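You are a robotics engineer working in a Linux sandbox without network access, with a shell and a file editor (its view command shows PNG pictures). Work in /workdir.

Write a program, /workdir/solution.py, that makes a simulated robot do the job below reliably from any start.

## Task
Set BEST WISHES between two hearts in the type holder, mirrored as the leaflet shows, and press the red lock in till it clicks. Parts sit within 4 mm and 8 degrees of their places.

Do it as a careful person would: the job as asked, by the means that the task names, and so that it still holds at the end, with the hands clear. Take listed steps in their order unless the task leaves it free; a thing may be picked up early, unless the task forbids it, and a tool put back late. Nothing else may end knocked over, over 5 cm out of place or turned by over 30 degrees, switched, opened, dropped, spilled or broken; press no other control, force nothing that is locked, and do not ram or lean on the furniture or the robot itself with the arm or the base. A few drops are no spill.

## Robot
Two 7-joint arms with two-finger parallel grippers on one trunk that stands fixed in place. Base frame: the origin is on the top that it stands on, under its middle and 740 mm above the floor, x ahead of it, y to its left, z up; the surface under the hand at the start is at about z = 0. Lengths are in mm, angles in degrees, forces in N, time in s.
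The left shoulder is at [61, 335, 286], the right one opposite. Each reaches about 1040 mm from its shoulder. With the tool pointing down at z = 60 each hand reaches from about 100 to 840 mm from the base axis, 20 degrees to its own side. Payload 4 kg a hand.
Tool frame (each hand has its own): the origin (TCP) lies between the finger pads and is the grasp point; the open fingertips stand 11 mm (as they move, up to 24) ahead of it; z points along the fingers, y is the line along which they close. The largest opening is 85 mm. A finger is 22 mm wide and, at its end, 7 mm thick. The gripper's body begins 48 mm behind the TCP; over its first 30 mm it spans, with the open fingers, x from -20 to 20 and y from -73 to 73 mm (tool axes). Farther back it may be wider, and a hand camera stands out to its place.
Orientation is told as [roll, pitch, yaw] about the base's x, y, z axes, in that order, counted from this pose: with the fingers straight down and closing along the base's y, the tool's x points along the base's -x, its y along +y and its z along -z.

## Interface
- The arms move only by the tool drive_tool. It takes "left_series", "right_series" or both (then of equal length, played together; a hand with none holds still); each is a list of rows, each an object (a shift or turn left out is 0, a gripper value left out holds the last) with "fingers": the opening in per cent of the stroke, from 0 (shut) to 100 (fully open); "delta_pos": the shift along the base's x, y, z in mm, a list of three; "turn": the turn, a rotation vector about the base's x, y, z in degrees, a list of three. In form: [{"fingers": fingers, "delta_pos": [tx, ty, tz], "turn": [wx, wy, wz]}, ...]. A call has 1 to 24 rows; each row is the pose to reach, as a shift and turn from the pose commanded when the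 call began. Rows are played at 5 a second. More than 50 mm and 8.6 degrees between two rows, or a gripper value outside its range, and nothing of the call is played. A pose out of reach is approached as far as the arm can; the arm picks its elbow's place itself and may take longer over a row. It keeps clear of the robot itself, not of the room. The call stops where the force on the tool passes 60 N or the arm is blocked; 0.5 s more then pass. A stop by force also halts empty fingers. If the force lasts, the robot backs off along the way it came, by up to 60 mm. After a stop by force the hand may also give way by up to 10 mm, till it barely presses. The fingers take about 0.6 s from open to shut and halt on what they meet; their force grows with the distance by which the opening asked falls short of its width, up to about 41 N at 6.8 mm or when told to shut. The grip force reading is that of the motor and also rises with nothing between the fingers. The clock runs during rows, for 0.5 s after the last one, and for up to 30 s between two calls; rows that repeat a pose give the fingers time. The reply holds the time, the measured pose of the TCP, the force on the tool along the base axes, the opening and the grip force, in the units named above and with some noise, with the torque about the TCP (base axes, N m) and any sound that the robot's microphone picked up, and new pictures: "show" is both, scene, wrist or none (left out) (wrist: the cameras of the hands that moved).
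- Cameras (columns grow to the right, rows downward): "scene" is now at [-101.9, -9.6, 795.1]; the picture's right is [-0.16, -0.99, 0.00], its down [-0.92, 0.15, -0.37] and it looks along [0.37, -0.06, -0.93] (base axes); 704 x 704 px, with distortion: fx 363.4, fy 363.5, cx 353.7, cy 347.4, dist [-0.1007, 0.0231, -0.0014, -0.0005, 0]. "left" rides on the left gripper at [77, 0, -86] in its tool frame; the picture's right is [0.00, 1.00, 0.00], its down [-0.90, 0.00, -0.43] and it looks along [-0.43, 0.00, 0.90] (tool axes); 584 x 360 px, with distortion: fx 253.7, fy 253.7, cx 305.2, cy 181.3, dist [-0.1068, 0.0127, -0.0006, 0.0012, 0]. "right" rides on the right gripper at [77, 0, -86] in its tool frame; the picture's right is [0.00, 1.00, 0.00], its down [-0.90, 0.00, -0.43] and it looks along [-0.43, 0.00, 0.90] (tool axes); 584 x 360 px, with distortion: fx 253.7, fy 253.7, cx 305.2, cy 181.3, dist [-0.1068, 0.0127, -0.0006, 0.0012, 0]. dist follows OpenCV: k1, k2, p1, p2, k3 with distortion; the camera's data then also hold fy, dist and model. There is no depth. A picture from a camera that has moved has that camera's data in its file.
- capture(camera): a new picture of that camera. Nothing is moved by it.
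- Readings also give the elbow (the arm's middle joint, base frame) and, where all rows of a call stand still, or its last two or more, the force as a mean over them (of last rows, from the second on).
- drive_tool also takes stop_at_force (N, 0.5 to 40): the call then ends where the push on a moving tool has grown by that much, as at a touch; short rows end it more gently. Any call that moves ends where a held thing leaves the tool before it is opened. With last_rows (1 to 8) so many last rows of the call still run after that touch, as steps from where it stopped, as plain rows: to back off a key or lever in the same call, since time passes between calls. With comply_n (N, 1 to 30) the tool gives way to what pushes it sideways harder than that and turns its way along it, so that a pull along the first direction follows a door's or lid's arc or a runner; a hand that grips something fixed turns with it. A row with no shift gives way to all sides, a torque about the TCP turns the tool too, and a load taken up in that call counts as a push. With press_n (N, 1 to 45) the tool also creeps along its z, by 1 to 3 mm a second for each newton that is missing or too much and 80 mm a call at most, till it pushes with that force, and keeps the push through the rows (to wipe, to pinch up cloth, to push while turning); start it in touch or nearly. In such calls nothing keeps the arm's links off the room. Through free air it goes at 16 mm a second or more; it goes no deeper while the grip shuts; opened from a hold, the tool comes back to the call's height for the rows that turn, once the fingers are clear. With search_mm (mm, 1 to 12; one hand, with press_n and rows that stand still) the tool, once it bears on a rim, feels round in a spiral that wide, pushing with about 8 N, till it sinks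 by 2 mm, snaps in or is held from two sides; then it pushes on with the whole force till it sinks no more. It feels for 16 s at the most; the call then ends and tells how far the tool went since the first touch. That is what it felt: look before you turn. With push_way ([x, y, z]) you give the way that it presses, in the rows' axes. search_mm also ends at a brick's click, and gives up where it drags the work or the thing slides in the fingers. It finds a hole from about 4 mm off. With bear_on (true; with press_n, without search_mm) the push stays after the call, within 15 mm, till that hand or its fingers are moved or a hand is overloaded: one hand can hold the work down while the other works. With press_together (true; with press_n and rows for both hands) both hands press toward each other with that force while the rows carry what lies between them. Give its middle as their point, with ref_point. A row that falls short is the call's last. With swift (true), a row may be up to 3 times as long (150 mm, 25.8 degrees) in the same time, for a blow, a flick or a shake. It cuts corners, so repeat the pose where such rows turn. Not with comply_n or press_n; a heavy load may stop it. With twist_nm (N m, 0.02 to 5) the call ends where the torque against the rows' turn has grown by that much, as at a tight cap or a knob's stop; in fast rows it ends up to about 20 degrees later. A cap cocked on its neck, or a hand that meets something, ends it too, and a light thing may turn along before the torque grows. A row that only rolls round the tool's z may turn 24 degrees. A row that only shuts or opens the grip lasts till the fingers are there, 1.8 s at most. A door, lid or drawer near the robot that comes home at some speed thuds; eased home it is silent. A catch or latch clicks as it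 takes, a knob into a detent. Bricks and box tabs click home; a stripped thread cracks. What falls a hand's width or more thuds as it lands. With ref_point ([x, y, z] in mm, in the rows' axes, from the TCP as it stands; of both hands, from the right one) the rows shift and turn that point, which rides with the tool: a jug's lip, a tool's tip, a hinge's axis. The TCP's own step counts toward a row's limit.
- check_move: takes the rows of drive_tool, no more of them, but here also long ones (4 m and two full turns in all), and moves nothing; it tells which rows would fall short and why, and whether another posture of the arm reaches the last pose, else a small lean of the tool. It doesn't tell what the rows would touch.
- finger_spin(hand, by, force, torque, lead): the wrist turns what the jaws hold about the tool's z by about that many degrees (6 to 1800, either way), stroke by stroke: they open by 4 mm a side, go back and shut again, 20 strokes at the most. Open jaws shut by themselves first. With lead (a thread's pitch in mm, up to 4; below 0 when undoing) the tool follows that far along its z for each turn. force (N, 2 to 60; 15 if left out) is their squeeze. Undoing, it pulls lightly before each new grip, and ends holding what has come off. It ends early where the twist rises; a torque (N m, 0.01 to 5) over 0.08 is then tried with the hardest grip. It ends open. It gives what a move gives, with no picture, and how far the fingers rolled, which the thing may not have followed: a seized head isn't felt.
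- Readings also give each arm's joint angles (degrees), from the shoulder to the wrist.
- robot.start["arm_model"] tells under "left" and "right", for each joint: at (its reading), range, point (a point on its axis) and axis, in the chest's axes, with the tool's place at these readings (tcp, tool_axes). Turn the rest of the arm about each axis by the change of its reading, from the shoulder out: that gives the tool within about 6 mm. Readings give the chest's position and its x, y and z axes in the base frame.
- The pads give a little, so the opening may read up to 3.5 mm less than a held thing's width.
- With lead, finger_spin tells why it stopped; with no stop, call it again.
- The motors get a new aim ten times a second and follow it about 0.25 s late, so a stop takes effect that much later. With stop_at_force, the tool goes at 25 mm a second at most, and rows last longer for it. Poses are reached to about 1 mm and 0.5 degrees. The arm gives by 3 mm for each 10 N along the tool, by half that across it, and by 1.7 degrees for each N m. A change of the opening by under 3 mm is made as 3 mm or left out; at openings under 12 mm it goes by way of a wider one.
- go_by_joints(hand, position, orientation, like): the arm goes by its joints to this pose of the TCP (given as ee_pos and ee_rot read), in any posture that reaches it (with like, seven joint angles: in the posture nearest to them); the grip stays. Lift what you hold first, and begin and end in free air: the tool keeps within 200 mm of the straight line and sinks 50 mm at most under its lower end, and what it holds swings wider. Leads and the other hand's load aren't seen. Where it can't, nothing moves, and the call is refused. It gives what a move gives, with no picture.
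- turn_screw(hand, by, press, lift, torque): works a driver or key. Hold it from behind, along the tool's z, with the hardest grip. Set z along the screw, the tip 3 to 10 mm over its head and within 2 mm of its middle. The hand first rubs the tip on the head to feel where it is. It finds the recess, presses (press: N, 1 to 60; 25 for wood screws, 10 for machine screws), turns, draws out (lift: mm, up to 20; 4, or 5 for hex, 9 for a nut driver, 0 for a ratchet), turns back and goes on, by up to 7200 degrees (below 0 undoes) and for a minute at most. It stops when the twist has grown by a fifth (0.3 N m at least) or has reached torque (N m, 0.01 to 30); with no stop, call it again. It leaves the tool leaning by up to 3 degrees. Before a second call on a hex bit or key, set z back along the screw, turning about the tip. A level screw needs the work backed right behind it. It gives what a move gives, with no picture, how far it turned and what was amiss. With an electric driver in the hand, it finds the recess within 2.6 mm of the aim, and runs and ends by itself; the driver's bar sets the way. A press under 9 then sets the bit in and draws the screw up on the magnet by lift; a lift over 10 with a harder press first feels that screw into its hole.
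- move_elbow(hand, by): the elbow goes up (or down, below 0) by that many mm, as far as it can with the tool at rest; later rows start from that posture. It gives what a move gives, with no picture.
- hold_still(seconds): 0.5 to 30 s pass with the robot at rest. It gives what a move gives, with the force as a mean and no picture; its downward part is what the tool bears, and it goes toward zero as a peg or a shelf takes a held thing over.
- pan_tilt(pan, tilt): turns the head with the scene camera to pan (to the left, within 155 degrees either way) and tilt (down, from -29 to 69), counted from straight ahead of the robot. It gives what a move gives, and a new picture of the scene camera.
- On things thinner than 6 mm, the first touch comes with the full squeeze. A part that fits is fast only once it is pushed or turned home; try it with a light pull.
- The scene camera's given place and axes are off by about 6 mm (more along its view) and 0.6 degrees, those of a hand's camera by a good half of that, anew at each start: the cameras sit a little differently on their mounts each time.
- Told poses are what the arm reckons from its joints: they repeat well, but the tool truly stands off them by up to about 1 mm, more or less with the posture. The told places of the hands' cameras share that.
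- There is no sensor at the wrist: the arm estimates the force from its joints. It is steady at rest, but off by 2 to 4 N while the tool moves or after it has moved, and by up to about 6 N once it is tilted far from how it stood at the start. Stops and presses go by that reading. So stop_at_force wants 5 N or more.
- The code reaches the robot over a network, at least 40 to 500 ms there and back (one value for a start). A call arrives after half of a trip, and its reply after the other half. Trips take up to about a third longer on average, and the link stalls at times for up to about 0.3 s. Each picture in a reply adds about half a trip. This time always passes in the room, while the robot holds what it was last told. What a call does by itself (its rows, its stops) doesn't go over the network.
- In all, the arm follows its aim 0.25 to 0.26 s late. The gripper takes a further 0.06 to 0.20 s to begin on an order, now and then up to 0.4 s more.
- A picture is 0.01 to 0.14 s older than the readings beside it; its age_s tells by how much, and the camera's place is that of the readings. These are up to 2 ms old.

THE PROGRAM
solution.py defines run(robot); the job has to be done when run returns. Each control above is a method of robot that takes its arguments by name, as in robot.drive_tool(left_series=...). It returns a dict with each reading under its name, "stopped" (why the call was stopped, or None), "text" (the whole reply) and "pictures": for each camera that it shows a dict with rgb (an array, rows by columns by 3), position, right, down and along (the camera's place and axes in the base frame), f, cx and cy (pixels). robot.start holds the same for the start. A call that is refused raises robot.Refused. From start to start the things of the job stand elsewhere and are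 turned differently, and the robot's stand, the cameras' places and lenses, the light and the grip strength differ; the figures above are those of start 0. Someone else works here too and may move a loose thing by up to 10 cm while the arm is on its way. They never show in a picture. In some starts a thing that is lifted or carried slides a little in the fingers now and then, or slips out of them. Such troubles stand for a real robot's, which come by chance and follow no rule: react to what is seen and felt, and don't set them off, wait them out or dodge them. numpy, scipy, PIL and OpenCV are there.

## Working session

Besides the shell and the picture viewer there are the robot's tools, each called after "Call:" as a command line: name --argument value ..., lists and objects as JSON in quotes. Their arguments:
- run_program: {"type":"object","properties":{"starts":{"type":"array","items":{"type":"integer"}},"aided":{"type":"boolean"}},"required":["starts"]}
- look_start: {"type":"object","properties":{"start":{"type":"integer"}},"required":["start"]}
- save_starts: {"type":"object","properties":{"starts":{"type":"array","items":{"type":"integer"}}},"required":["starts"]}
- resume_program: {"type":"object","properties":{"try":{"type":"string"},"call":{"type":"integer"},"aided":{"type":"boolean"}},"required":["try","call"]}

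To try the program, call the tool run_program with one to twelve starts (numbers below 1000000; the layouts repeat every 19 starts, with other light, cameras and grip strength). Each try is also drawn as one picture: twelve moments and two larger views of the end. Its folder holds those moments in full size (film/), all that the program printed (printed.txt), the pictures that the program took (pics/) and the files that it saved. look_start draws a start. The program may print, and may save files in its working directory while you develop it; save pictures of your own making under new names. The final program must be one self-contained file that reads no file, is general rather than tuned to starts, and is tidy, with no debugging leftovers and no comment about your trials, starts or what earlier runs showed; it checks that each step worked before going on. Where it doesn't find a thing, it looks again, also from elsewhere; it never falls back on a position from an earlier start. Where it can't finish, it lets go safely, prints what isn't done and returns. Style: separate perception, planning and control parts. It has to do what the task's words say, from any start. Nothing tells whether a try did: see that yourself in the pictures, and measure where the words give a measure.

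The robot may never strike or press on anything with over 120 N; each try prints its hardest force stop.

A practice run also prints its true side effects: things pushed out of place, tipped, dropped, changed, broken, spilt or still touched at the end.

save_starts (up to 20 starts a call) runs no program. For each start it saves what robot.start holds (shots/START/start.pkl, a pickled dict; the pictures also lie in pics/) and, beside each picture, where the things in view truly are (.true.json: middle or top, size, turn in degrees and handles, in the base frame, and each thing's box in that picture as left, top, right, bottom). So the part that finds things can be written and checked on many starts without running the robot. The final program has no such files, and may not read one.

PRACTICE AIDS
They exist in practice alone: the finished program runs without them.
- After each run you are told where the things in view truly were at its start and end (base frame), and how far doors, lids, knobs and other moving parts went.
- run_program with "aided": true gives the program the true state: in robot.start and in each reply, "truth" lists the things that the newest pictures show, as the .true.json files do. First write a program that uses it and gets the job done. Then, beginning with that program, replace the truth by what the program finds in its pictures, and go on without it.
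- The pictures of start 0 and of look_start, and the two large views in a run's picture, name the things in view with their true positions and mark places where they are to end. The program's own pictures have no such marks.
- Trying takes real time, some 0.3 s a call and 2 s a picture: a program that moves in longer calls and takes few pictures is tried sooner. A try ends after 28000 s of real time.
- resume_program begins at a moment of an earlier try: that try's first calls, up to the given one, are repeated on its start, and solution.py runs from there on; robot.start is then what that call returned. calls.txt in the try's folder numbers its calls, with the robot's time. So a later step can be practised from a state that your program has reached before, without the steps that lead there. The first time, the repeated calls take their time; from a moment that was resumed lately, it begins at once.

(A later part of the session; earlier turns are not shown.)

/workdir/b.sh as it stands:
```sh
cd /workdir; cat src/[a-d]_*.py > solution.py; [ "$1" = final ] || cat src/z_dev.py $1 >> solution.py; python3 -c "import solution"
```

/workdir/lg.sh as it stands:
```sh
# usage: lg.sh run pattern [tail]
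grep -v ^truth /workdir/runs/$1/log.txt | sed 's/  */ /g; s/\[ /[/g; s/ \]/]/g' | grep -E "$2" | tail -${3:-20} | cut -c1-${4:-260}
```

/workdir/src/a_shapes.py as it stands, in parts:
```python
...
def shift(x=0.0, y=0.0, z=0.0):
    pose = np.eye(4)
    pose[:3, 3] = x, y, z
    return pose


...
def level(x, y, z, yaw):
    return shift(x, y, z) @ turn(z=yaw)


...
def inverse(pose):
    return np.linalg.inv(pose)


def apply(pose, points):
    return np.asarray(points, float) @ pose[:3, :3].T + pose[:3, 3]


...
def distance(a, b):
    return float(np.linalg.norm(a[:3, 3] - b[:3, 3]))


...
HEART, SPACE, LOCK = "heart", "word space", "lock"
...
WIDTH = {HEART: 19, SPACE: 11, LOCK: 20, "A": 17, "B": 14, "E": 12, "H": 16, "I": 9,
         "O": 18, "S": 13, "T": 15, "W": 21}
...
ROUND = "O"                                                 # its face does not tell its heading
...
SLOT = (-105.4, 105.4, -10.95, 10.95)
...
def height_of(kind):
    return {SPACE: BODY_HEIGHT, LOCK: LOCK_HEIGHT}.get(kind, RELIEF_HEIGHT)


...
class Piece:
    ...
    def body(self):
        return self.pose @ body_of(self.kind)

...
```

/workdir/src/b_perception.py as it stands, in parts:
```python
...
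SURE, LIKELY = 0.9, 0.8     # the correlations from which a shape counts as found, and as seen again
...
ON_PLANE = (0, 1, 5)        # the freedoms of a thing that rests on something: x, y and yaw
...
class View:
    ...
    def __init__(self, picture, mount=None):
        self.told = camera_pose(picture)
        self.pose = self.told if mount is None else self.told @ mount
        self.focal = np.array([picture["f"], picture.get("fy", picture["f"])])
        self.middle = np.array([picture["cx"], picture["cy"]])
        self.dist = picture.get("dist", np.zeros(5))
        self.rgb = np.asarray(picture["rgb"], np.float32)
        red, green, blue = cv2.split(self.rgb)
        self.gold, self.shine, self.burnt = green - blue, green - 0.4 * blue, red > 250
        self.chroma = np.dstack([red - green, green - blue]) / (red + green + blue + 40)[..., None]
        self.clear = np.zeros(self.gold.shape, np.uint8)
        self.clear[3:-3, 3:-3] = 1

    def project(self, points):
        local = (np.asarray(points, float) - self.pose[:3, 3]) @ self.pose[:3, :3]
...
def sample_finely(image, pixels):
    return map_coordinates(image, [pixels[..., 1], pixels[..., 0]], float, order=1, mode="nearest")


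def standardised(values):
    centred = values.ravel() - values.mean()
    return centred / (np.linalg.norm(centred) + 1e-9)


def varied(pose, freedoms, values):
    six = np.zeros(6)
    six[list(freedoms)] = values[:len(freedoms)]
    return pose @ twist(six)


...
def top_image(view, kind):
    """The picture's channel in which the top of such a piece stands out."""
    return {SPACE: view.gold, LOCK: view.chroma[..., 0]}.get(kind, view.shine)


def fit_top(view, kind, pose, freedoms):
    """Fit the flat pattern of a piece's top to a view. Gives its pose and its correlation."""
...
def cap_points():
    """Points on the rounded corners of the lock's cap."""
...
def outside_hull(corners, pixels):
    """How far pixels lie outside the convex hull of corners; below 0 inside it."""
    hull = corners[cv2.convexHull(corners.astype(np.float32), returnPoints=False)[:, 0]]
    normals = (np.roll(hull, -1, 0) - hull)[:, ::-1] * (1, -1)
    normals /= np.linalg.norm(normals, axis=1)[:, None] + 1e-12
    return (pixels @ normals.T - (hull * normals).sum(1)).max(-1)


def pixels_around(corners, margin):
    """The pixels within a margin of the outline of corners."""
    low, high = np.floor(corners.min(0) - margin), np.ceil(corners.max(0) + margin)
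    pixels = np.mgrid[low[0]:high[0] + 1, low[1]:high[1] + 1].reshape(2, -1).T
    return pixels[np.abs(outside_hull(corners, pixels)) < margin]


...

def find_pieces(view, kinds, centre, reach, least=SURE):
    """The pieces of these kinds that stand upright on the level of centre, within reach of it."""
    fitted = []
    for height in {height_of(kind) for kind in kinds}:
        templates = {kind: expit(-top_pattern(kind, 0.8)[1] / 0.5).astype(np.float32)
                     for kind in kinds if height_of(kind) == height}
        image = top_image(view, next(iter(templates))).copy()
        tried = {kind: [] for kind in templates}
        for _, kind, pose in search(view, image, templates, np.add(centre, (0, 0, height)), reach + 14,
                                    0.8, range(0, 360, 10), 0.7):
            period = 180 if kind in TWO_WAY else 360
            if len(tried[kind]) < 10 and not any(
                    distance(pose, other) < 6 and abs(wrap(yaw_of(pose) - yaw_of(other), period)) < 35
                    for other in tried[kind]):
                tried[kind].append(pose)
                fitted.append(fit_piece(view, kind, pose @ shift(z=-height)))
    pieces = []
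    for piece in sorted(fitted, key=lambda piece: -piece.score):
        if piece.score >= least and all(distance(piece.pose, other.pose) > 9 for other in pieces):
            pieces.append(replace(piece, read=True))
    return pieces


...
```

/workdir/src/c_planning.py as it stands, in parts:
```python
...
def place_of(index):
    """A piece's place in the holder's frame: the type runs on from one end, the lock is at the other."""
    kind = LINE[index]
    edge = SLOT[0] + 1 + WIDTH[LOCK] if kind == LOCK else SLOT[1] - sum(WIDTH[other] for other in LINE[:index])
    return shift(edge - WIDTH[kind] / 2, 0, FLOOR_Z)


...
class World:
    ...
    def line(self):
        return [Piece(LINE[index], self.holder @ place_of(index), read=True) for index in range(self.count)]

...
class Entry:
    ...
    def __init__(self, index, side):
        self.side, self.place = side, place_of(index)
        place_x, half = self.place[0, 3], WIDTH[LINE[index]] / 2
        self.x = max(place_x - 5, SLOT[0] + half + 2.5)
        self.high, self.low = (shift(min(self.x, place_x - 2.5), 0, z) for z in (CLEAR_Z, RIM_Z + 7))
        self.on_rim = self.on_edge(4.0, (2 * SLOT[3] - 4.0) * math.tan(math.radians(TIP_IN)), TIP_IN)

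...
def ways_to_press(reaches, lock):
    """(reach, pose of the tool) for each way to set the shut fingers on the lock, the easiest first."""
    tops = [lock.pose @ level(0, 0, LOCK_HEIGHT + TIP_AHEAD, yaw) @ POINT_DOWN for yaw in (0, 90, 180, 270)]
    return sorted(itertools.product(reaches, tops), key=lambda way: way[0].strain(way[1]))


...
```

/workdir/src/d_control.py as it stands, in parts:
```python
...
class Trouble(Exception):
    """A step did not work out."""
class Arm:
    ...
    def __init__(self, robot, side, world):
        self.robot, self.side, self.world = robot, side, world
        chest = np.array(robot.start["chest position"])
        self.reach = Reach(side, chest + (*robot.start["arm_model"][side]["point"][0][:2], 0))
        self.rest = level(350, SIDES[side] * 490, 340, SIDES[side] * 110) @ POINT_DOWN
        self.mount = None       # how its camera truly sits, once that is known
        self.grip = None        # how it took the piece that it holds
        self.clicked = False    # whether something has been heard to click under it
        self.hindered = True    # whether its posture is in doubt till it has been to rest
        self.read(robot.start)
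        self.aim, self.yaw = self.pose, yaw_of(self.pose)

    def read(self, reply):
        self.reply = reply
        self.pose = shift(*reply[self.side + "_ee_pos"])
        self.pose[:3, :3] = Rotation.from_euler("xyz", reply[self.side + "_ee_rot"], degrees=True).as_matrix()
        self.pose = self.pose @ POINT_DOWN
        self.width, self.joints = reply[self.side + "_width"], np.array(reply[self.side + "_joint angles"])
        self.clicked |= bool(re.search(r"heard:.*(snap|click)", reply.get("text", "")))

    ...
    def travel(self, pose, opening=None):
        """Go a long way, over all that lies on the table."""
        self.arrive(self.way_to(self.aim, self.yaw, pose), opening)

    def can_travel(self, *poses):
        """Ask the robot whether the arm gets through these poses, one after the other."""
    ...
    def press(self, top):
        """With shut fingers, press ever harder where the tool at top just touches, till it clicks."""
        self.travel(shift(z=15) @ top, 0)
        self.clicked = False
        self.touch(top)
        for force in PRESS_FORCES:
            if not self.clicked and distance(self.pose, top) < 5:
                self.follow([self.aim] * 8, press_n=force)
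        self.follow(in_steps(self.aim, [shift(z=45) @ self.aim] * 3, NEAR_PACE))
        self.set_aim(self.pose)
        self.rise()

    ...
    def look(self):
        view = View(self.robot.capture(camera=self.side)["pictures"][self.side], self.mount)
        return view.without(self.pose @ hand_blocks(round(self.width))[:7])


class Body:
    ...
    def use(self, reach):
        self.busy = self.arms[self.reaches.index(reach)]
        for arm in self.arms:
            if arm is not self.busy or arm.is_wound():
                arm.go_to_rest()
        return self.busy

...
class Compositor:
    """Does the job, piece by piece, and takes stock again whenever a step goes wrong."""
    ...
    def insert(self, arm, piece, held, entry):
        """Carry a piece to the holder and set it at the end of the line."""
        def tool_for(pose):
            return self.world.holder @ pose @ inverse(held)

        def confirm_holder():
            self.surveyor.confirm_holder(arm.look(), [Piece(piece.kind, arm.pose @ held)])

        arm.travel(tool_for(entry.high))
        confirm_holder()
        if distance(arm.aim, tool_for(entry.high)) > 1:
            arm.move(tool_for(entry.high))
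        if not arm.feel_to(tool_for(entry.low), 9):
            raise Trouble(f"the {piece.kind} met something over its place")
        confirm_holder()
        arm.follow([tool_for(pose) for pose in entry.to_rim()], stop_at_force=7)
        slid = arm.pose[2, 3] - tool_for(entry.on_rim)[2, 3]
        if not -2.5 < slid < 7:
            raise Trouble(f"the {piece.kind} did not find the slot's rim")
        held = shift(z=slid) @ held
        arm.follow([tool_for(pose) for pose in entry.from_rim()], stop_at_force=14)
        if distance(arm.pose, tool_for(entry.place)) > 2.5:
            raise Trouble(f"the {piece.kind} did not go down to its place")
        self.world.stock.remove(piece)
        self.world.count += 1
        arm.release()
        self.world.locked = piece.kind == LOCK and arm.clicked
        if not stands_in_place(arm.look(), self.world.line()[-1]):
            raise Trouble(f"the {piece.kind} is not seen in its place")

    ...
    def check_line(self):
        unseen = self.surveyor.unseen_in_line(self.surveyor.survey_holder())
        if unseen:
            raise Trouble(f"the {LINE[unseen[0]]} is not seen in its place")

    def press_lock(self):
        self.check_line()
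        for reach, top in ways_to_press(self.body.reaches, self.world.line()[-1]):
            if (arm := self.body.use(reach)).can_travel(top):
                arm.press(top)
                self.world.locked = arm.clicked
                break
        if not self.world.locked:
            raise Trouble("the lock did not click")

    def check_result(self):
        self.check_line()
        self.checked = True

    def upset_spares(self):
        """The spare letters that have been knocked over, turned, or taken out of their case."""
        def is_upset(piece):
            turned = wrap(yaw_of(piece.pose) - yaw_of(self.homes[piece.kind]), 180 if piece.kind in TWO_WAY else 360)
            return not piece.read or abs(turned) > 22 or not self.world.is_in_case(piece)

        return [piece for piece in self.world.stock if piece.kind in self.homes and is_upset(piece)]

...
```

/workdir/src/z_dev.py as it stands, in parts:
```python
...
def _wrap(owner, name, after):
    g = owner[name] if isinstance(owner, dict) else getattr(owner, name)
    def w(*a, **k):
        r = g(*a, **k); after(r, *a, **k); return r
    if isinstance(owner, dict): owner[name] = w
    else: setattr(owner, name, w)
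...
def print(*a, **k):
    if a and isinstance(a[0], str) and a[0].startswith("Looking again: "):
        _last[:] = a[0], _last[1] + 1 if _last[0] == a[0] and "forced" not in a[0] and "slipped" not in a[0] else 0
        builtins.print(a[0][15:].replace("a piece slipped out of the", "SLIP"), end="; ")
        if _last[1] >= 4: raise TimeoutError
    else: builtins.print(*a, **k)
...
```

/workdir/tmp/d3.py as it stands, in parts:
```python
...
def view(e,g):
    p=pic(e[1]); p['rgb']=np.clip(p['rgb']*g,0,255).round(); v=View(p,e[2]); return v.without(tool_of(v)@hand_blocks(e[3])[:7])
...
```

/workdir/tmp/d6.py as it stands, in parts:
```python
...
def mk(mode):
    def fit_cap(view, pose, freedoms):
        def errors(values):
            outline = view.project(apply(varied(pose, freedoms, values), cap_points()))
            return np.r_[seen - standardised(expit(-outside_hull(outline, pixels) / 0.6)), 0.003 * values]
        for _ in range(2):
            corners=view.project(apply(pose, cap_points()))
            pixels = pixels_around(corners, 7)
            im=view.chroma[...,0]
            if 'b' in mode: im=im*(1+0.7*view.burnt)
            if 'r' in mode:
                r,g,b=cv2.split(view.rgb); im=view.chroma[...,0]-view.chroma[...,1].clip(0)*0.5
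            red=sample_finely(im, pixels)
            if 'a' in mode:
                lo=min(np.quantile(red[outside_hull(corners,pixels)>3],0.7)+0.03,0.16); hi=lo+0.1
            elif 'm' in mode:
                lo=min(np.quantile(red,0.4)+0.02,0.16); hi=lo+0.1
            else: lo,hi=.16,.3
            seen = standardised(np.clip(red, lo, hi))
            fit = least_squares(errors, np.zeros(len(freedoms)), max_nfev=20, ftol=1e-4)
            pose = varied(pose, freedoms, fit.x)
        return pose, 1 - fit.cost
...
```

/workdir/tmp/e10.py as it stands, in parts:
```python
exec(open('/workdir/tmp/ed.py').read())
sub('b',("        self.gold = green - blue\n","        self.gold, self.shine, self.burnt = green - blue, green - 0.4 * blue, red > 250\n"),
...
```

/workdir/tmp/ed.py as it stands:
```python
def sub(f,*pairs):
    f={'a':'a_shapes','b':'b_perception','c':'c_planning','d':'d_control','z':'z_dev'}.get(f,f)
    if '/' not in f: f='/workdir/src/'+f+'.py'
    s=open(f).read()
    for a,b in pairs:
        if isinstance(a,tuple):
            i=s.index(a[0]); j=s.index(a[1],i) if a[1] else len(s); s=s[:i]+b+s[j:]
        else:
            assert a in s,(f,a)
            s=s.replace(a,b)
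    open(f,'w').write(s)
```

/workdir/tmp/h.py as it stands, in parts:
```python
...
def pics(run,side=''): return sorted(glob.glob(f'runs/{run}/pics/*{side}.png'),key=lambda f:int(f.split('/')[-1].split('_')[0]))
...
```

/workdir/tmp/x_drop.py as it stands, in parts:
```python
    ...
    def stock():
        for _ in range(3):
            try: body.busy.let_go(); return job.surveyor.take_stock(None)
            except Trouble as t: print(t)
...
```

```bash
cd /workdir && sed -i 's/lo=min(np.quantile(red,0.4)+0.02,0.16); hi=lo+0.1/lo=np.clip(np.quantile(red,0.4)+0.02,float(mode[-1])\/100,0.16); hi=lo+0.1/' tmp/d6.py && python3 tmp/d6.py mb4 mb6 mb8
```

```text
41
mb4 0.6 case s 0.89/0.92 d 0.4/0.26 a 4 | pick s 0.93/0.96 d 0.3/0.09 a 1 | stan s 0.91/0.94 d 1.4/0.53 a 1 | hover s 0.82/0.88 d 1.2/0.30 a 6
mb4 1 case s 0.87/0.91 d 0.4/0.26 a 4 | pick s 0.91/0.96 d 0.3/0.10 a 1 | stan s 0.89/0.93 d 1.4/0.54 a 1 | hover s 0.81/0.87 d 1.3/0.32 a 6
mb4 1.4 case s 0.87/0.90 d 0.4/0.25 a 4 | pick s 0.91/0.94 d 0.6/0.15 a 1 | stan s 0.88/0.92 d 1.5/0.55 a 1 | hover s 0.81/0.87 d 1.3/0.34 a 6
mb4 1.8 case s 0.86/0.90 d 0.5/0.31 a 3 | pick s 0.83/0.92 d 0.3/0.17 a 1 | stan s 0.70/0.85 d 1.2/0.39 a 1 | hover s 0.74/0.85 d 1.5/0.41 a 6
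mb4 2.2 case s 0.86/0.90 d 1.5/0.54 a 2 | pick s 0.62/0.89 d 0.7/0.34 a 1 | stan s 0.60/0.74 d 1.8/0.56 a 2 | hover s 0.58/0.84 d 3.4/0.82 a 5
mb6 0.6 case s 0.91/0.94 d 0.3/0.24 a 3 | pick s 0.95/0.96 d 0.3/0.09 a 1 | stan s 0.90/0.94 d 1.4/0.53 a 1 | hover s 0.82/0.88 d 1.2/0.30 a 6
mb6 1 case s 0.89/0.93 d 0.4/0.24 a 3 | pick s 0.93/0.96 d 0.3/0.10 a 1 | stan s 0.89/0.93 d 1.4/0.54 a 1 | hover s 0.81/0.87 d 1.3/0.32 a 6
mb6 1.4 case s 0.89/0.92 d 0.4/0.23 a 3 | pick s 0.91/0.94 d 0.6/0.15 a 1 | stan s 0.88/0.92 d 1.5/0.56 a 1 | hover s 0.81/0.87 d 1.3/0.34 a 6
mb6 1.8 case s 0.88/0.92 d 0.6/0.29 a 3 | pick s 0.81/0.92 d 0.3/0.16 a 1 | stan s 0.71/0.84 d 1.2/0.40 a 1 | hover s 0.74/0.85 d 1.5/0.41 a 6
mb6 2.2 case s 0.87/0.91 d 1.6/0.56 a 3 | pick s 0.63/0.89 d 0.7/0.32 a 1 | stan s 0.61/0.75 d 1.8/0.51 a 2 | hover s 0.58/0.84 d 3.4/0.83 a 5
mb8 0.6 case s 0.93/0.96 d 0.3/0.20 a 2 | pick s 0.95/0.97 d 0.3/0.09 a 1 | stan s 0.87/0.93 d 1.2/0.49 a 1 | hover s 0.82/0.89 d 1.2/0.30 a 5
mb8 1 case s 0.91/0.94 d 0.3/0.20 a 2 | pick s 0.94/0.96 d 0.3/0.09 a 1 | stan s 0.87/0.93 d 1.3/0.51 a 1 | hover s 0.81/0.88 d 1.3/0.32 a 6
mb8 1.4 case s 0.91/0.94 d 0.4/0.20 a 3 | pick s 0.93/0.95 d 0.6/0.15 a 1 | stan s 0.88/0.93 d 1.4/0.54 a 1 | hover s 0.81/0.87 d 1.3/0.34 a 6
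mb8 1.8 case s 0.90/0.93 d 0.6/0.27 a 2 | pick s 0.78/0.93 d 0.3/0.15 a 1 | stan s 0.70/0.84 d 1.1/0.38 a 1 | hover s 0.74/0.86 d 1.5/0.41 a 6
mb8 2.2 case s 0.84/0.92 d 1.8/0.61 a 4 | pick s 0.64/0.90 d 0.8/0.31 a 1 | stan s 0.61/0.75 d 1.8/0.47 a 1 | hover s 0.58/0.84 d 3.4/0.83 a 5
```

```bash
cd /workdir && mkdir -p old/src4 && cp src/*.py old/src4/ && cat > tmp/e11.py <<'EOF'
exec(open('/workdir/tmp/ed.py').read())
sub('b',
('''        self.rgb = np.asarray(picture["rgb"], np.float32)
        red, green, blue = cv2.split(self.rgb)
        self.gold, self.shine, self.burnt = green - blue, green - 0.4 * blue, red > 250
        self.chroma = np.dstack([red - green, green - blue]) / (red + green + blue + 40)[..., None]
''','''        rgb = np.asarray(picture["rgb"], np.float32)
        self.burnt = rgb[..., 0] > 250
        self.rgb = rgb * np.float32(max(1, 190 / (np.quantile(rgb[..., 0], 0.9) + 1)))
        red, green, blue = cv2.split(self.rgb)
        self.chroma = np.dstack([red - green, green - blue]) / (red + green + blue + 40)[..., None]
        self.gold, self.shine = green - blue, green - 0.4 * blue
        self.red = np.where(self.burnt, 1.7 * self.chroma[..., 0], self.chroma[..., 0])
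'''),
('LOCK: view.chroma[..., 0]}','LOCK: view.red}'),
(('def fit_cap(','def find_pieces'),'''def fit_cap(view, pose, palest):
    """Fit the outline of the lock's cap to what is redder than palest in a view."""
    def errors(values):
        outline = view.project(apply(varied(pose, ON_PLANE, values), cap_points()))
        return np.r_[seen - standardised(expit(-outside_hull(outline, pixels) / 0.6)), 0.003 * values]

    for _ in range(2):
        pixels = pixels_around(view.project(apply(pose, cap_points())), 7)
        seen = standardised(np.clip(sample_finely(view.red, pixels), palest, palest + 0.12))
        fit = least_squares(errors, np.zeros(3), max_nfev=20, ftol=1e-4)
        pose = varied(pose, ON_PLANE, fit.x)
    return Piece(LOCK, pose, 1 - fit.cost)


def fit_piece(view, kind, guess):
    """An upright piece near a guess, on the same level."""
    if kind == LOCK:
        return max((fit_cap(view, guess, palest) for palest in (0.06, 0.17)), key=lambda piece: piece.score)
    top = shift(z=height_of(kind))
    pose, score = fit_top(view, kind, guess @ top, ON_PLANE[:2] if kind == ROUND else ON_PLANE)
    return Piece(kind, pose @ inverse(top), score)


'''))
EOF
python3 tmp/e11.py; sh b.sh; (python3 tmp/d4.py 0.5 1 > tmp/o1.txt 2>&1 & python3 tmp/d4.py 1.5 1.9; python3 tmp/c7.py; wait; cat tmp/o1.txt)
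```

```text
1.5 hover 1.00/1.00 | hover-d -0.28/-0.07 | case 1.00/1.00 | found8 1.00/1.00 | fscore 0.94/0.97 | hclose 1.00/1.00 | hclose-d -0.43/-0.10 | pickw 0.97/0.97 | handw 0.80/0.91 | stanw 0.68/0.85 | pickl 0.92/0.97 | stanl 0.90/0.93 | spot 1.00/1.00 | lineL 0.86/0.97 | linew 0.83/0.92 | linel 0.80/0.90
[('A', np.float64(0.95)), ('heart', np.float64(0.94)), ('W', np.float64(0.94)), ('S', np.float64(0.92)), ('E', np.float64(0.92))]
[('T', np.float64(0.98)), ('heart', np.float64(0.98)), ('E', np.float64(0.98)), ('O', np.float64(0.97)), ('H', np.float64(0.97)), ('I', np.float64(0.96)), ('S', np.float64(0.96))]
[('A', np.float64(0.98)), ('W', np.float64(0.98)), ('heart', np.float64(0.97)), ('E', np.float64(0.97)), ('S', np.float64(0.97)), ('B', np.float64(0.96)), ('S', np.float64(0.96))]
[('T', np.float64(0.98)), ('heart', np.float64(0.98)), ('O', np.float64(0.97)), ('H', np.float64(0.97)), ('E', np.float64(0.96)), ('S', np.float64(0.96)), ('I', np.float64(0.96))]
[('word space', np.float64(0.96)), ('A', np.float64(0.96)), ('heart', np.float64(0.96)), ('W', np.float64(0.96)), ('S', np.float64(0.95)), ('S', np.float64(0.95)), ('E', np.float64(0.95))]
[('O', np.float64(0.97)), ('T', np.float64(0.97)), ('I', np.float64(0.97)), ('H', np.float64(0.96)), ('heart', np.float64(0.96)), ('E', np.float64(0.96))]
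1.9 hover 1.00/1.00 | hover-d -0.32/-0.16 | case 1.00/1.00 | found8 0.00/0.33 | fscore 0.92/0.95 | hclose 1.00/1.00 | hclose-d -1.30/-0.27 | pickw 0.97/0.97 | handw 0.80/0.91 | stanw -0.06/0.67 | pickl 0.74/0.94 | stanl 0.66/0.80 | spot 0.00/0.79 | lineL 0.82/0.95 | linew 0.90/0.95 | linel 0.81/0.89
[(0.82, 'empty', 'word space', 'T'), (0.6, 'empty', 'word space', 'T'), (0.57, 'empty', 'I', 'W'), (0.5, 'empty', 'lock', 'heart'), (0.5, 'empty', 'E', 'H'), (0.43, 'empty', 'E', 'B')]
[(0.81, 'wrong', 'I', 'T'), (0.8, 'wrong', 'E', 'B'), (0.79, 'wrong', 'T', 'lock'), (0.79, 'wrong', 'I', 'T'), (0.76, 'wrong', 'T', 'I'), (0.75, 'wrong', 'T', 'I')]
[(0.83, 'turned', 'B', 'B'), (0.82, 'turned', 'B', 'B'), (0.69, 'turned', 'W', 'W'), (0.5, 'turned', 'E', 'E'), (0.48, 'turned', 'E', 'E'), (0.47, 'turned', 'heart', 'heart')]
0.5 hover 1.00/1.00 | hover-d -0.06/-0.03 | case 1.00/1.00 | found8 1.00/1.00 | fscore 0.97/0.98 | hclose 1.00/1.00 | hclose-d -0.18/-0.03 | pickw 0.97/0.97 | handw 0.79/0.91 | stanw 0.84/0.94 | pickl 0.94/0.97 | stanl 0.84/0.92 | spot 1.00/1.00 | lineL 0.93/0.98 | linew 0.82/0.89 | linel 0.80/0.90
1.0 hover 1.00/1.00 | hover-d -0.04/-0.02 | case 1.00/1.00 | found8 1.00/1.00 | fscore 0.97/0.98 | hclose 1.00/1.00 | hclose-d -0.19/-0.02 | pickw 0.97/0.97 | handw 0.80/0.91 | stanw 0.84/0.94 | pickl 0.93/0.97 | stanl 0.83/0.92 | spot 1.00/1.00 | lineL 0.93/0.98 | linew 0.82/0.89 | linel 0.80/0.90
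```

```bash
cd /workdir && cat > tmp/d7.py <<'EOF'
from d3 import *
o=[]
for f in sorted(glob.glob('shots/*/pics/*[tf]t.png')+glob.glob('shots/*/pics/*right.png')+glob.glob('runs/020_*/pics/000_*t.png')):
    a=cv2.imread(f)[...,::-1]; o.append((round((a[...,0]>250).mean(),2),int(np.quantile(a[...,1],.7)),f.split('/')[1]+f[-8:-4]))
o.sort(key=lambda x:-x[1]); print(len(o),o[:12],o[-5:])
for r in('020_start20','020_start24','020_start27','020_start28','017_start12','020_start25'):
    for s in('left','right'):
        print(r,s,[(round(float((a[...,0]>250).mean()),2),int(np.quantile(a[...,1],.7))) for a in [cv2.imread(f)[...,::-1] for f in pics(r,s)[:8:2]]])
EOF
python3 tmp/d7.py
```

```text
138 [(np.float64(0.56), 249, '020_start25left'), (np.float64(0.42), 226, '1027left'), (np.float64(0.49), 221, '1026ight'), (np.float64(0.41), 208, '1020ight'), (np.float64(0.36), 202, '020_start21ight'), (np.float64(0.15), 202, '1006ight'), (np.float64(0.34), 200, '1035ight'), (np.float64(0.21), 195, '1026left'), (np.float64(0.0), 193, '1027ight'), (np.float64(0.08), 186, '1020left'), (np.float64(0.2), 185, '1014left'), (np.float64(0.17), 184, '1014ight')] [(np.float64(0.0), 114, '1005ight'), (np.float64(0.0), 108, '1037ight'), (np.float64(0.0), 107, '1013ight'), (np.float64(0.0), 107, '1031left'), (np.float64(0.0), 102, '10ight')]
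020_start20 left [(0.03, 152), (0.0, 128), (0.0, 123)]
020_start20 right [(0.0, 142), (0.0, 123), (0.0, 122), (0.0, 127)]
020_start24 left [(0.11, 176), (0.03, 160), (0.04, 164), (0.1, 173)]
020_start24 right [(0.0, 137), (0.0, 145), (0.0, 130), (0.0, 144)]
020_start27 left [(0.0, 147), (0.0, 147), (0.03, 141), (0.0, 144)]
020_start27 right [(0.0, 130), (0.0, 124), (0.0, 142), (0.0, 140)]
020_start28 left [(0.0, 141), (0.0, 115), (0.0, 108), (0.0, 101)]
020_start28 right [(0.0, 138), (0.0, 144), (0.0, 131), (0.0, 129)]
017_start12 left [(0.02, 144), (0.01, 145), (0.0, 148), (0.01, 148)]
017_start12 right [(0.02, 139), (0.01, 156), (0.01, 141), (0.0, 138)]
020_start25 left [(0.56, 249), (0.59, 243), (0.47, 219), (0.59, 247)]
020_start25 right [(0.02, 158), (0.0, 151), (0.03, 174), (0.0, 163)]
```

```bash
cd /workdir && cat > tmp/e12.py <<'EOF'
exec(open('/workdir/tmp/ed.py').read())
sub('c',
('edge = SLOT[0] + 1 + WIDTH[LOCK] if','edge = SLOT[0] + WIDTH[LOCK] if'),
('SLOT[0] + half + 2.5)','SLOT[0] + half + 1.8)'))
sub('d',
('''        if distance(arm.pose, tool_for(entry.place)) > 2.5:
''','''        if distance(arm.pose, tool_for(entry.place)) > 2.5 and not (piece.kind == LOCK and arm.clicked):
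'''),
(('    def press_lock(self):','    def check_result'),'''    def press_lock(self):
        """Press the lock home. If it does not click, it counts as loose and is set anew."""
        self.check_line()
        world, lock = self.world, self.world.line()[-1]
        for reach, top in ways_to_press(self.body.reaches, lock):
            if (arm := self.body.use(reach)).can_travel(top):
                break
        else:
            raise Trouble("no hand gets onto the lock")
        try:
            arm.press(top)
        finally:
            world.locked = arm.clicked
        if not world.locked:
            seen = fit_piece(arm.look(), LOCK, lock.pose)
            if seen.score < LIKELY:
                raise Trouble("the lock did not click and is not seen in its place")
            world.count -= 1
            world.stock.append(replace(seen, read=True))

'''),
('''        self.travel(shift(z=15) @ top, 0)
        self.clicked = False
''','''        self.clicked = False
        self.travel(shift(z=15) @ top, 0)
'''))
EOF
python3 tmp/e12.py; sh b.sh; sh lg.sh 020_start19 'press|lock' 40 230; cat tmp/x_force.py
```

```text
 852.8 l press<press_lock<attempt 8 [372.2 44.3 67.8 -179.8] err [0.1 0. -0.2] F [-5.7 6.4 36.5] w 0.0 j [50 35 11 110 -11 37 -32] {'press_n': 35} 
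 855.1 l press<press_lock<attempt 8 [372.3 44.2 67.8 -179.7] err [0.2 -0.1 -0.2] F [-7.2 8.1 45.] w 0.0 j [50 35 11 110 -11 37 -32] {'press_n': 45} 
 857.1 l press<press_lock<attempt 6 [371.8 44.5 91.9 -179.8] err [-0.3 0.2 -21.1] F [-0.8 -0.1 -1.3] w 0.0 j [51 32 12 109 -10 40 -33] 
TROUBLE 14 the lock did not click
STEP done press_lock 14
 piece stands_in_place lock 0.881 d [2.44 -0.14 0.] [0. 0. 1.16] inH [-91.96 -0.14 12. 1.16]
 piece stands_in_place lock 0.892 d [2.59 0.21 0.] [0. 0. 0.44] inH [-91.81 0.21 12. 0.44]
 908.2 r go_to_rest<use<press_lock 18 [350.2 -489.5 340.3 -110.2] err [0.2 0.5 0.3] F [-0.5 0.6 -1.6] w 70.1 j [-22 3 7 98 0 80 99] 
 913.2 l arrive<travel<press 19 [372.5 43.9 81.2 -179.6] err [0.42 -0.37 -0.8] F [-0.2 -0.4 -0.3] w 0.0 j [52 33 14 109 -12 39 -31] 
 917.1 l touch<press<press_lock 15 [371.9 44. 68.1 -179.6] err [-0.18 -0.27 4.1] F [0.9 -0.2 -0.6] w 0.0 j [52 35 13 110 -12 37 -31] {'stop_at_force': 6} ["stopped in row 15 (left hand): the force on the tool changed by as much as
 919.5 l press<press_lock<attempt 8 [372. 44. 68. -179.6] err [0.1 0. -0.1] F [-2.6 3.5 16.7] w 0.0 j [51 35 13 110 -13 37 -31] {'press_n': 15} 
 921.8 l press<press_lock<attempt 8 [372. 44. 68. -179.6] err [0.1 0. -0.1] F [-4.5 5.1 25.4] w 0.0 j [51 35 13 110 -13 36 -31] {'press_n': 25} 
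 924.2 l press<press_lock<attempt 8 [372.1 44. 67.9 -179.5] err [0.2 0. -0.2] F [-6.3 6.7 34.3] w 0.0 j [51 35 13 110 -13 36 -31] {'press_n': 35} 
 926.6 l press<press_lock<attempt 8 [372.1 43.9 67.9 -179.5] err [0.2 -0.1 -0.2] F [-8.5 8.8 44.9] w 0.0 j [51 35 13 110 -13 36 -31] {'press_n': 45} 
 928.6 l press<press_lock<attempt 6 [372.3 44.8 91.6 -179.6] err [0.4 0.8 -21.5] F [0.3 0.1 -0.7] w 0.0 j [52 32 14 109 -11 40 -32] 
TROUBLE 14 the lock did not click
STEP done press_lock 14
 piece stands_in_place lock 0.975 d [2.25 0.73 0.] [0. 0. -1.55] inH [-92.15 0.73 12. -1.55]
 piece stands_in_place lock 0.979 d [2.37 0.28 0.] [0. 0. -1.52] inH [-92.03 0.28 12. -1.52]
 979.2 r go_to_rest<use<press_lock 21 [350.1 -490.1 340.4 -110.1] err [0.1 -0.1 0.4] F [-0.4 -1.1 -1.1] w 70.1 j [-13 2 17 98 0 80 100] 
 984.2 l arrive<travel<press 19 [372.3 43.5 82.1 -179.9] err [-0.15 -0.54 0.1] F [0.9 -0.5 -0.2] w 0.0 j [52 33 14 109 -12 39 -31] 
 988.5 l touch<press<press_lock 16 [372.8 43.7 67.9 -179.9] err [0.35 -0.34 3.9] F [0.6 0.3 -0.9] w 0.0 j [53 35 15 110 -14 37 -29] {'stop_at_force': 6} ["stopped in row 16 (left hand): the force on the tool changed by as much as 
 990.9 l press<press_lock<attempt 8 [373. 43.6 67.8 -179.9] err [0.2 -0.1 -0.1] F [-1.3 3.3 15.4] w 0.0 j [53 35 15 110 -14 37 -29] {'press_n': 15} 
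 993.2 l press<press_lock<attempt 8 [373. 43.6 67.8 -179.9] err [0.2 -0.1 -0.1] F [-3.2 5. 24.1] w 0.0 j [52 35 15 110 -14 37 -29] {'press_n': 25} 
 995.6 l press<press_lock<attempt 8 [373.1 43.6 67.7 -179.9] err [0.3 -0.1 -0.2] F [-5.6 7. 35.] w 0.0 j [52 35 15 110 -14 37 -29] {'press_n': 35} 
 998.0 l press<press_lock<attempt 8 [373.1 43.5 67.7 -179.9] err [0.3 -0.2 -0.2] F [-7.3 8.7 43.8] w 0.0 j [52 35 15 110 -15 37 -28] {'press_n': 45} 
 999.9 l press<press_lock<attempt 6 [372.6 44. 91.4 -179.9] err [-0.2 0.3 -21.5] F [0.9 -0.6 -1.5] w 0.0 j [53 32 16 109 -13 41 -30] 
TROUBLE 14 the lock did not click
STEP done press_lock 14
 piece stands_in_place lock 0.874 d [2.3 0.12 0.] [0. 0. 0.77] inH [-92.1 0.12 12. 0.77]
 piece stands_in_place lock 0.902 d [2.64 0.23 0.] [0. 0. 0.94] inH [-91.76 0.23 12. 0.94]
1051.0 r go_to_rest<use<press_lock 18 [350. -490.3 340. -110.2] err [0. -0.3 0.] F [0. -0.3 -0.3] w 70.1 j [-23 3 7 97 -1 80 100] 
1055.9 l arrive<travel<press 19 [372.3 43.7 82.2 90.8] err [-0.09 -0.47 0.2] F [-0.6 -0.8 -1.2] w 0.0 j [30 34 -17 108 15 39 33] 
1059.9 l touch<press<press_lock 16 [371.6 44.3 67.7 90.8] err [-0.79 0.13 3.7] F [0.3 -0.7 0.5] w 0.0 j [31 36 -17 109 16 37 32] {'stop_at_force': 6} ["stopped in row 16 (left hand): the force on the tool changed by as much as was
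1062.2 l press<press_lock<attempt 8 [371.7 44.2 67.6 90.8] err [0.1 -0.1 -0.1] F [-2.5 2.1 15.4] w 0.0 j [31 36 -17 109 16 37 32] {'press_n': 15} 
1064.6 l press<press_lock<attempt 8 [371.7 44.2 67.5 90.8] err [0.1 -0.1 -0.2] F [-4.8 4.3 26.4] w 0.0 j [31 36 -17 109 16 37 32] {'press_n': 25} 
1067.0 l press<press_lock<attempt 8 [371.8 44.1 67.5 90.8] err [0.2 -0.2 -0.2] F [-6.6 6.1 35.] w 0.0 j [31 36 -16 109 16 37 32] {'press_n': 35} 
1069.4 l press<press_lock<attempt 8 [371.8 44.1 67.5 90.7] err [0.2 -0.2 -0.2] F [-8.3 7.9 43.9] w 0.0 j [31 36 -16 109 16 37 32] {'press_n': 45} 
1071.3 l press<press_lock<attempt 6 [372.4 44.3 92.6 90.8] err [0.8 0. -20.1] F [-0.2 -0.7 0.1] w 0.0 j [30 33 -18 108 15 41 33] 
TROUBLE 14 the lock did not click

# ---- dev: open the fingers on the way now and then, to practise the recovery
T_LIMIT = 2600; P_DROP = 0.5
_rng = [None]; _dropped = set()
_travel = Arm.travel
def _tr(arm, pose, opening=None):
    if _rng[0] is None: _rng[0] = np.random.default_rng(int(abs(arm.robot.start['pictures']['scene']['position'][0]) * 1000))
    n = arm.world.count
    if arm.grip and sys._getframe(1).f_code.co_name == "insert" and n not in _dropped:
        _dropped.add(n)
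        if _rng[0].random() < P_DROP or LINE[n] in (SPACE, LOCK):
            way = arm.way_to(arm.aim, arm.yaw, pose); k = int(_rng[0].integers(1, len(way) - 1))
            way = (way + [pose] * 5)
            if k > 18: arm.follow(way[:k - 8]); way = way[k - 8:]; k = 8
            rows = arm.rows(way[:k + 3])
            for r in rows[k:]: r["fingers"] = 36
            try: arm.read(arm.robot.drive_tool(**{arm.side + "_series": rows}))
            except arm.robot.Refused: return _travel(arm, pose, opening)
            for p in way[:k + 1] + [arm.pose if arm.reply["stopped"] else way[k + 2]]: arm.set_aim(p)
            arm.grip = None
            raise Trouble("forced")
    _travel(arm, pose, opening)
Arm.travel = _tr
```

```bash
cd /workdir && cat > tmp/x_lock.py <<'EOF'

# ---- dev: set the lock off its place the first time in some starts, to practise setting it anew
_ins = Compositor.insert; _once = []
def _insert(j, arm, piece, held, entry):
    if piece.kind == LOCK and not _once and int(abs(arm.robot.start['pictures']['scene']['position'][0]) * 10) % 2:
        _once.append(1); entry.place = shift(x=3.6) @ entry.place; print("(lock off)", end=" ")
    _ins(j, arm, piece, held, entry)
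Compositor.insert = _insert
_wrap(Compositor, "press_lock", lambda r, j: print("(pressed", j.world.locked, ")", end=" "))
EOF
sh b.sh tmp/x_lock.py
```

```text
(no output)
```

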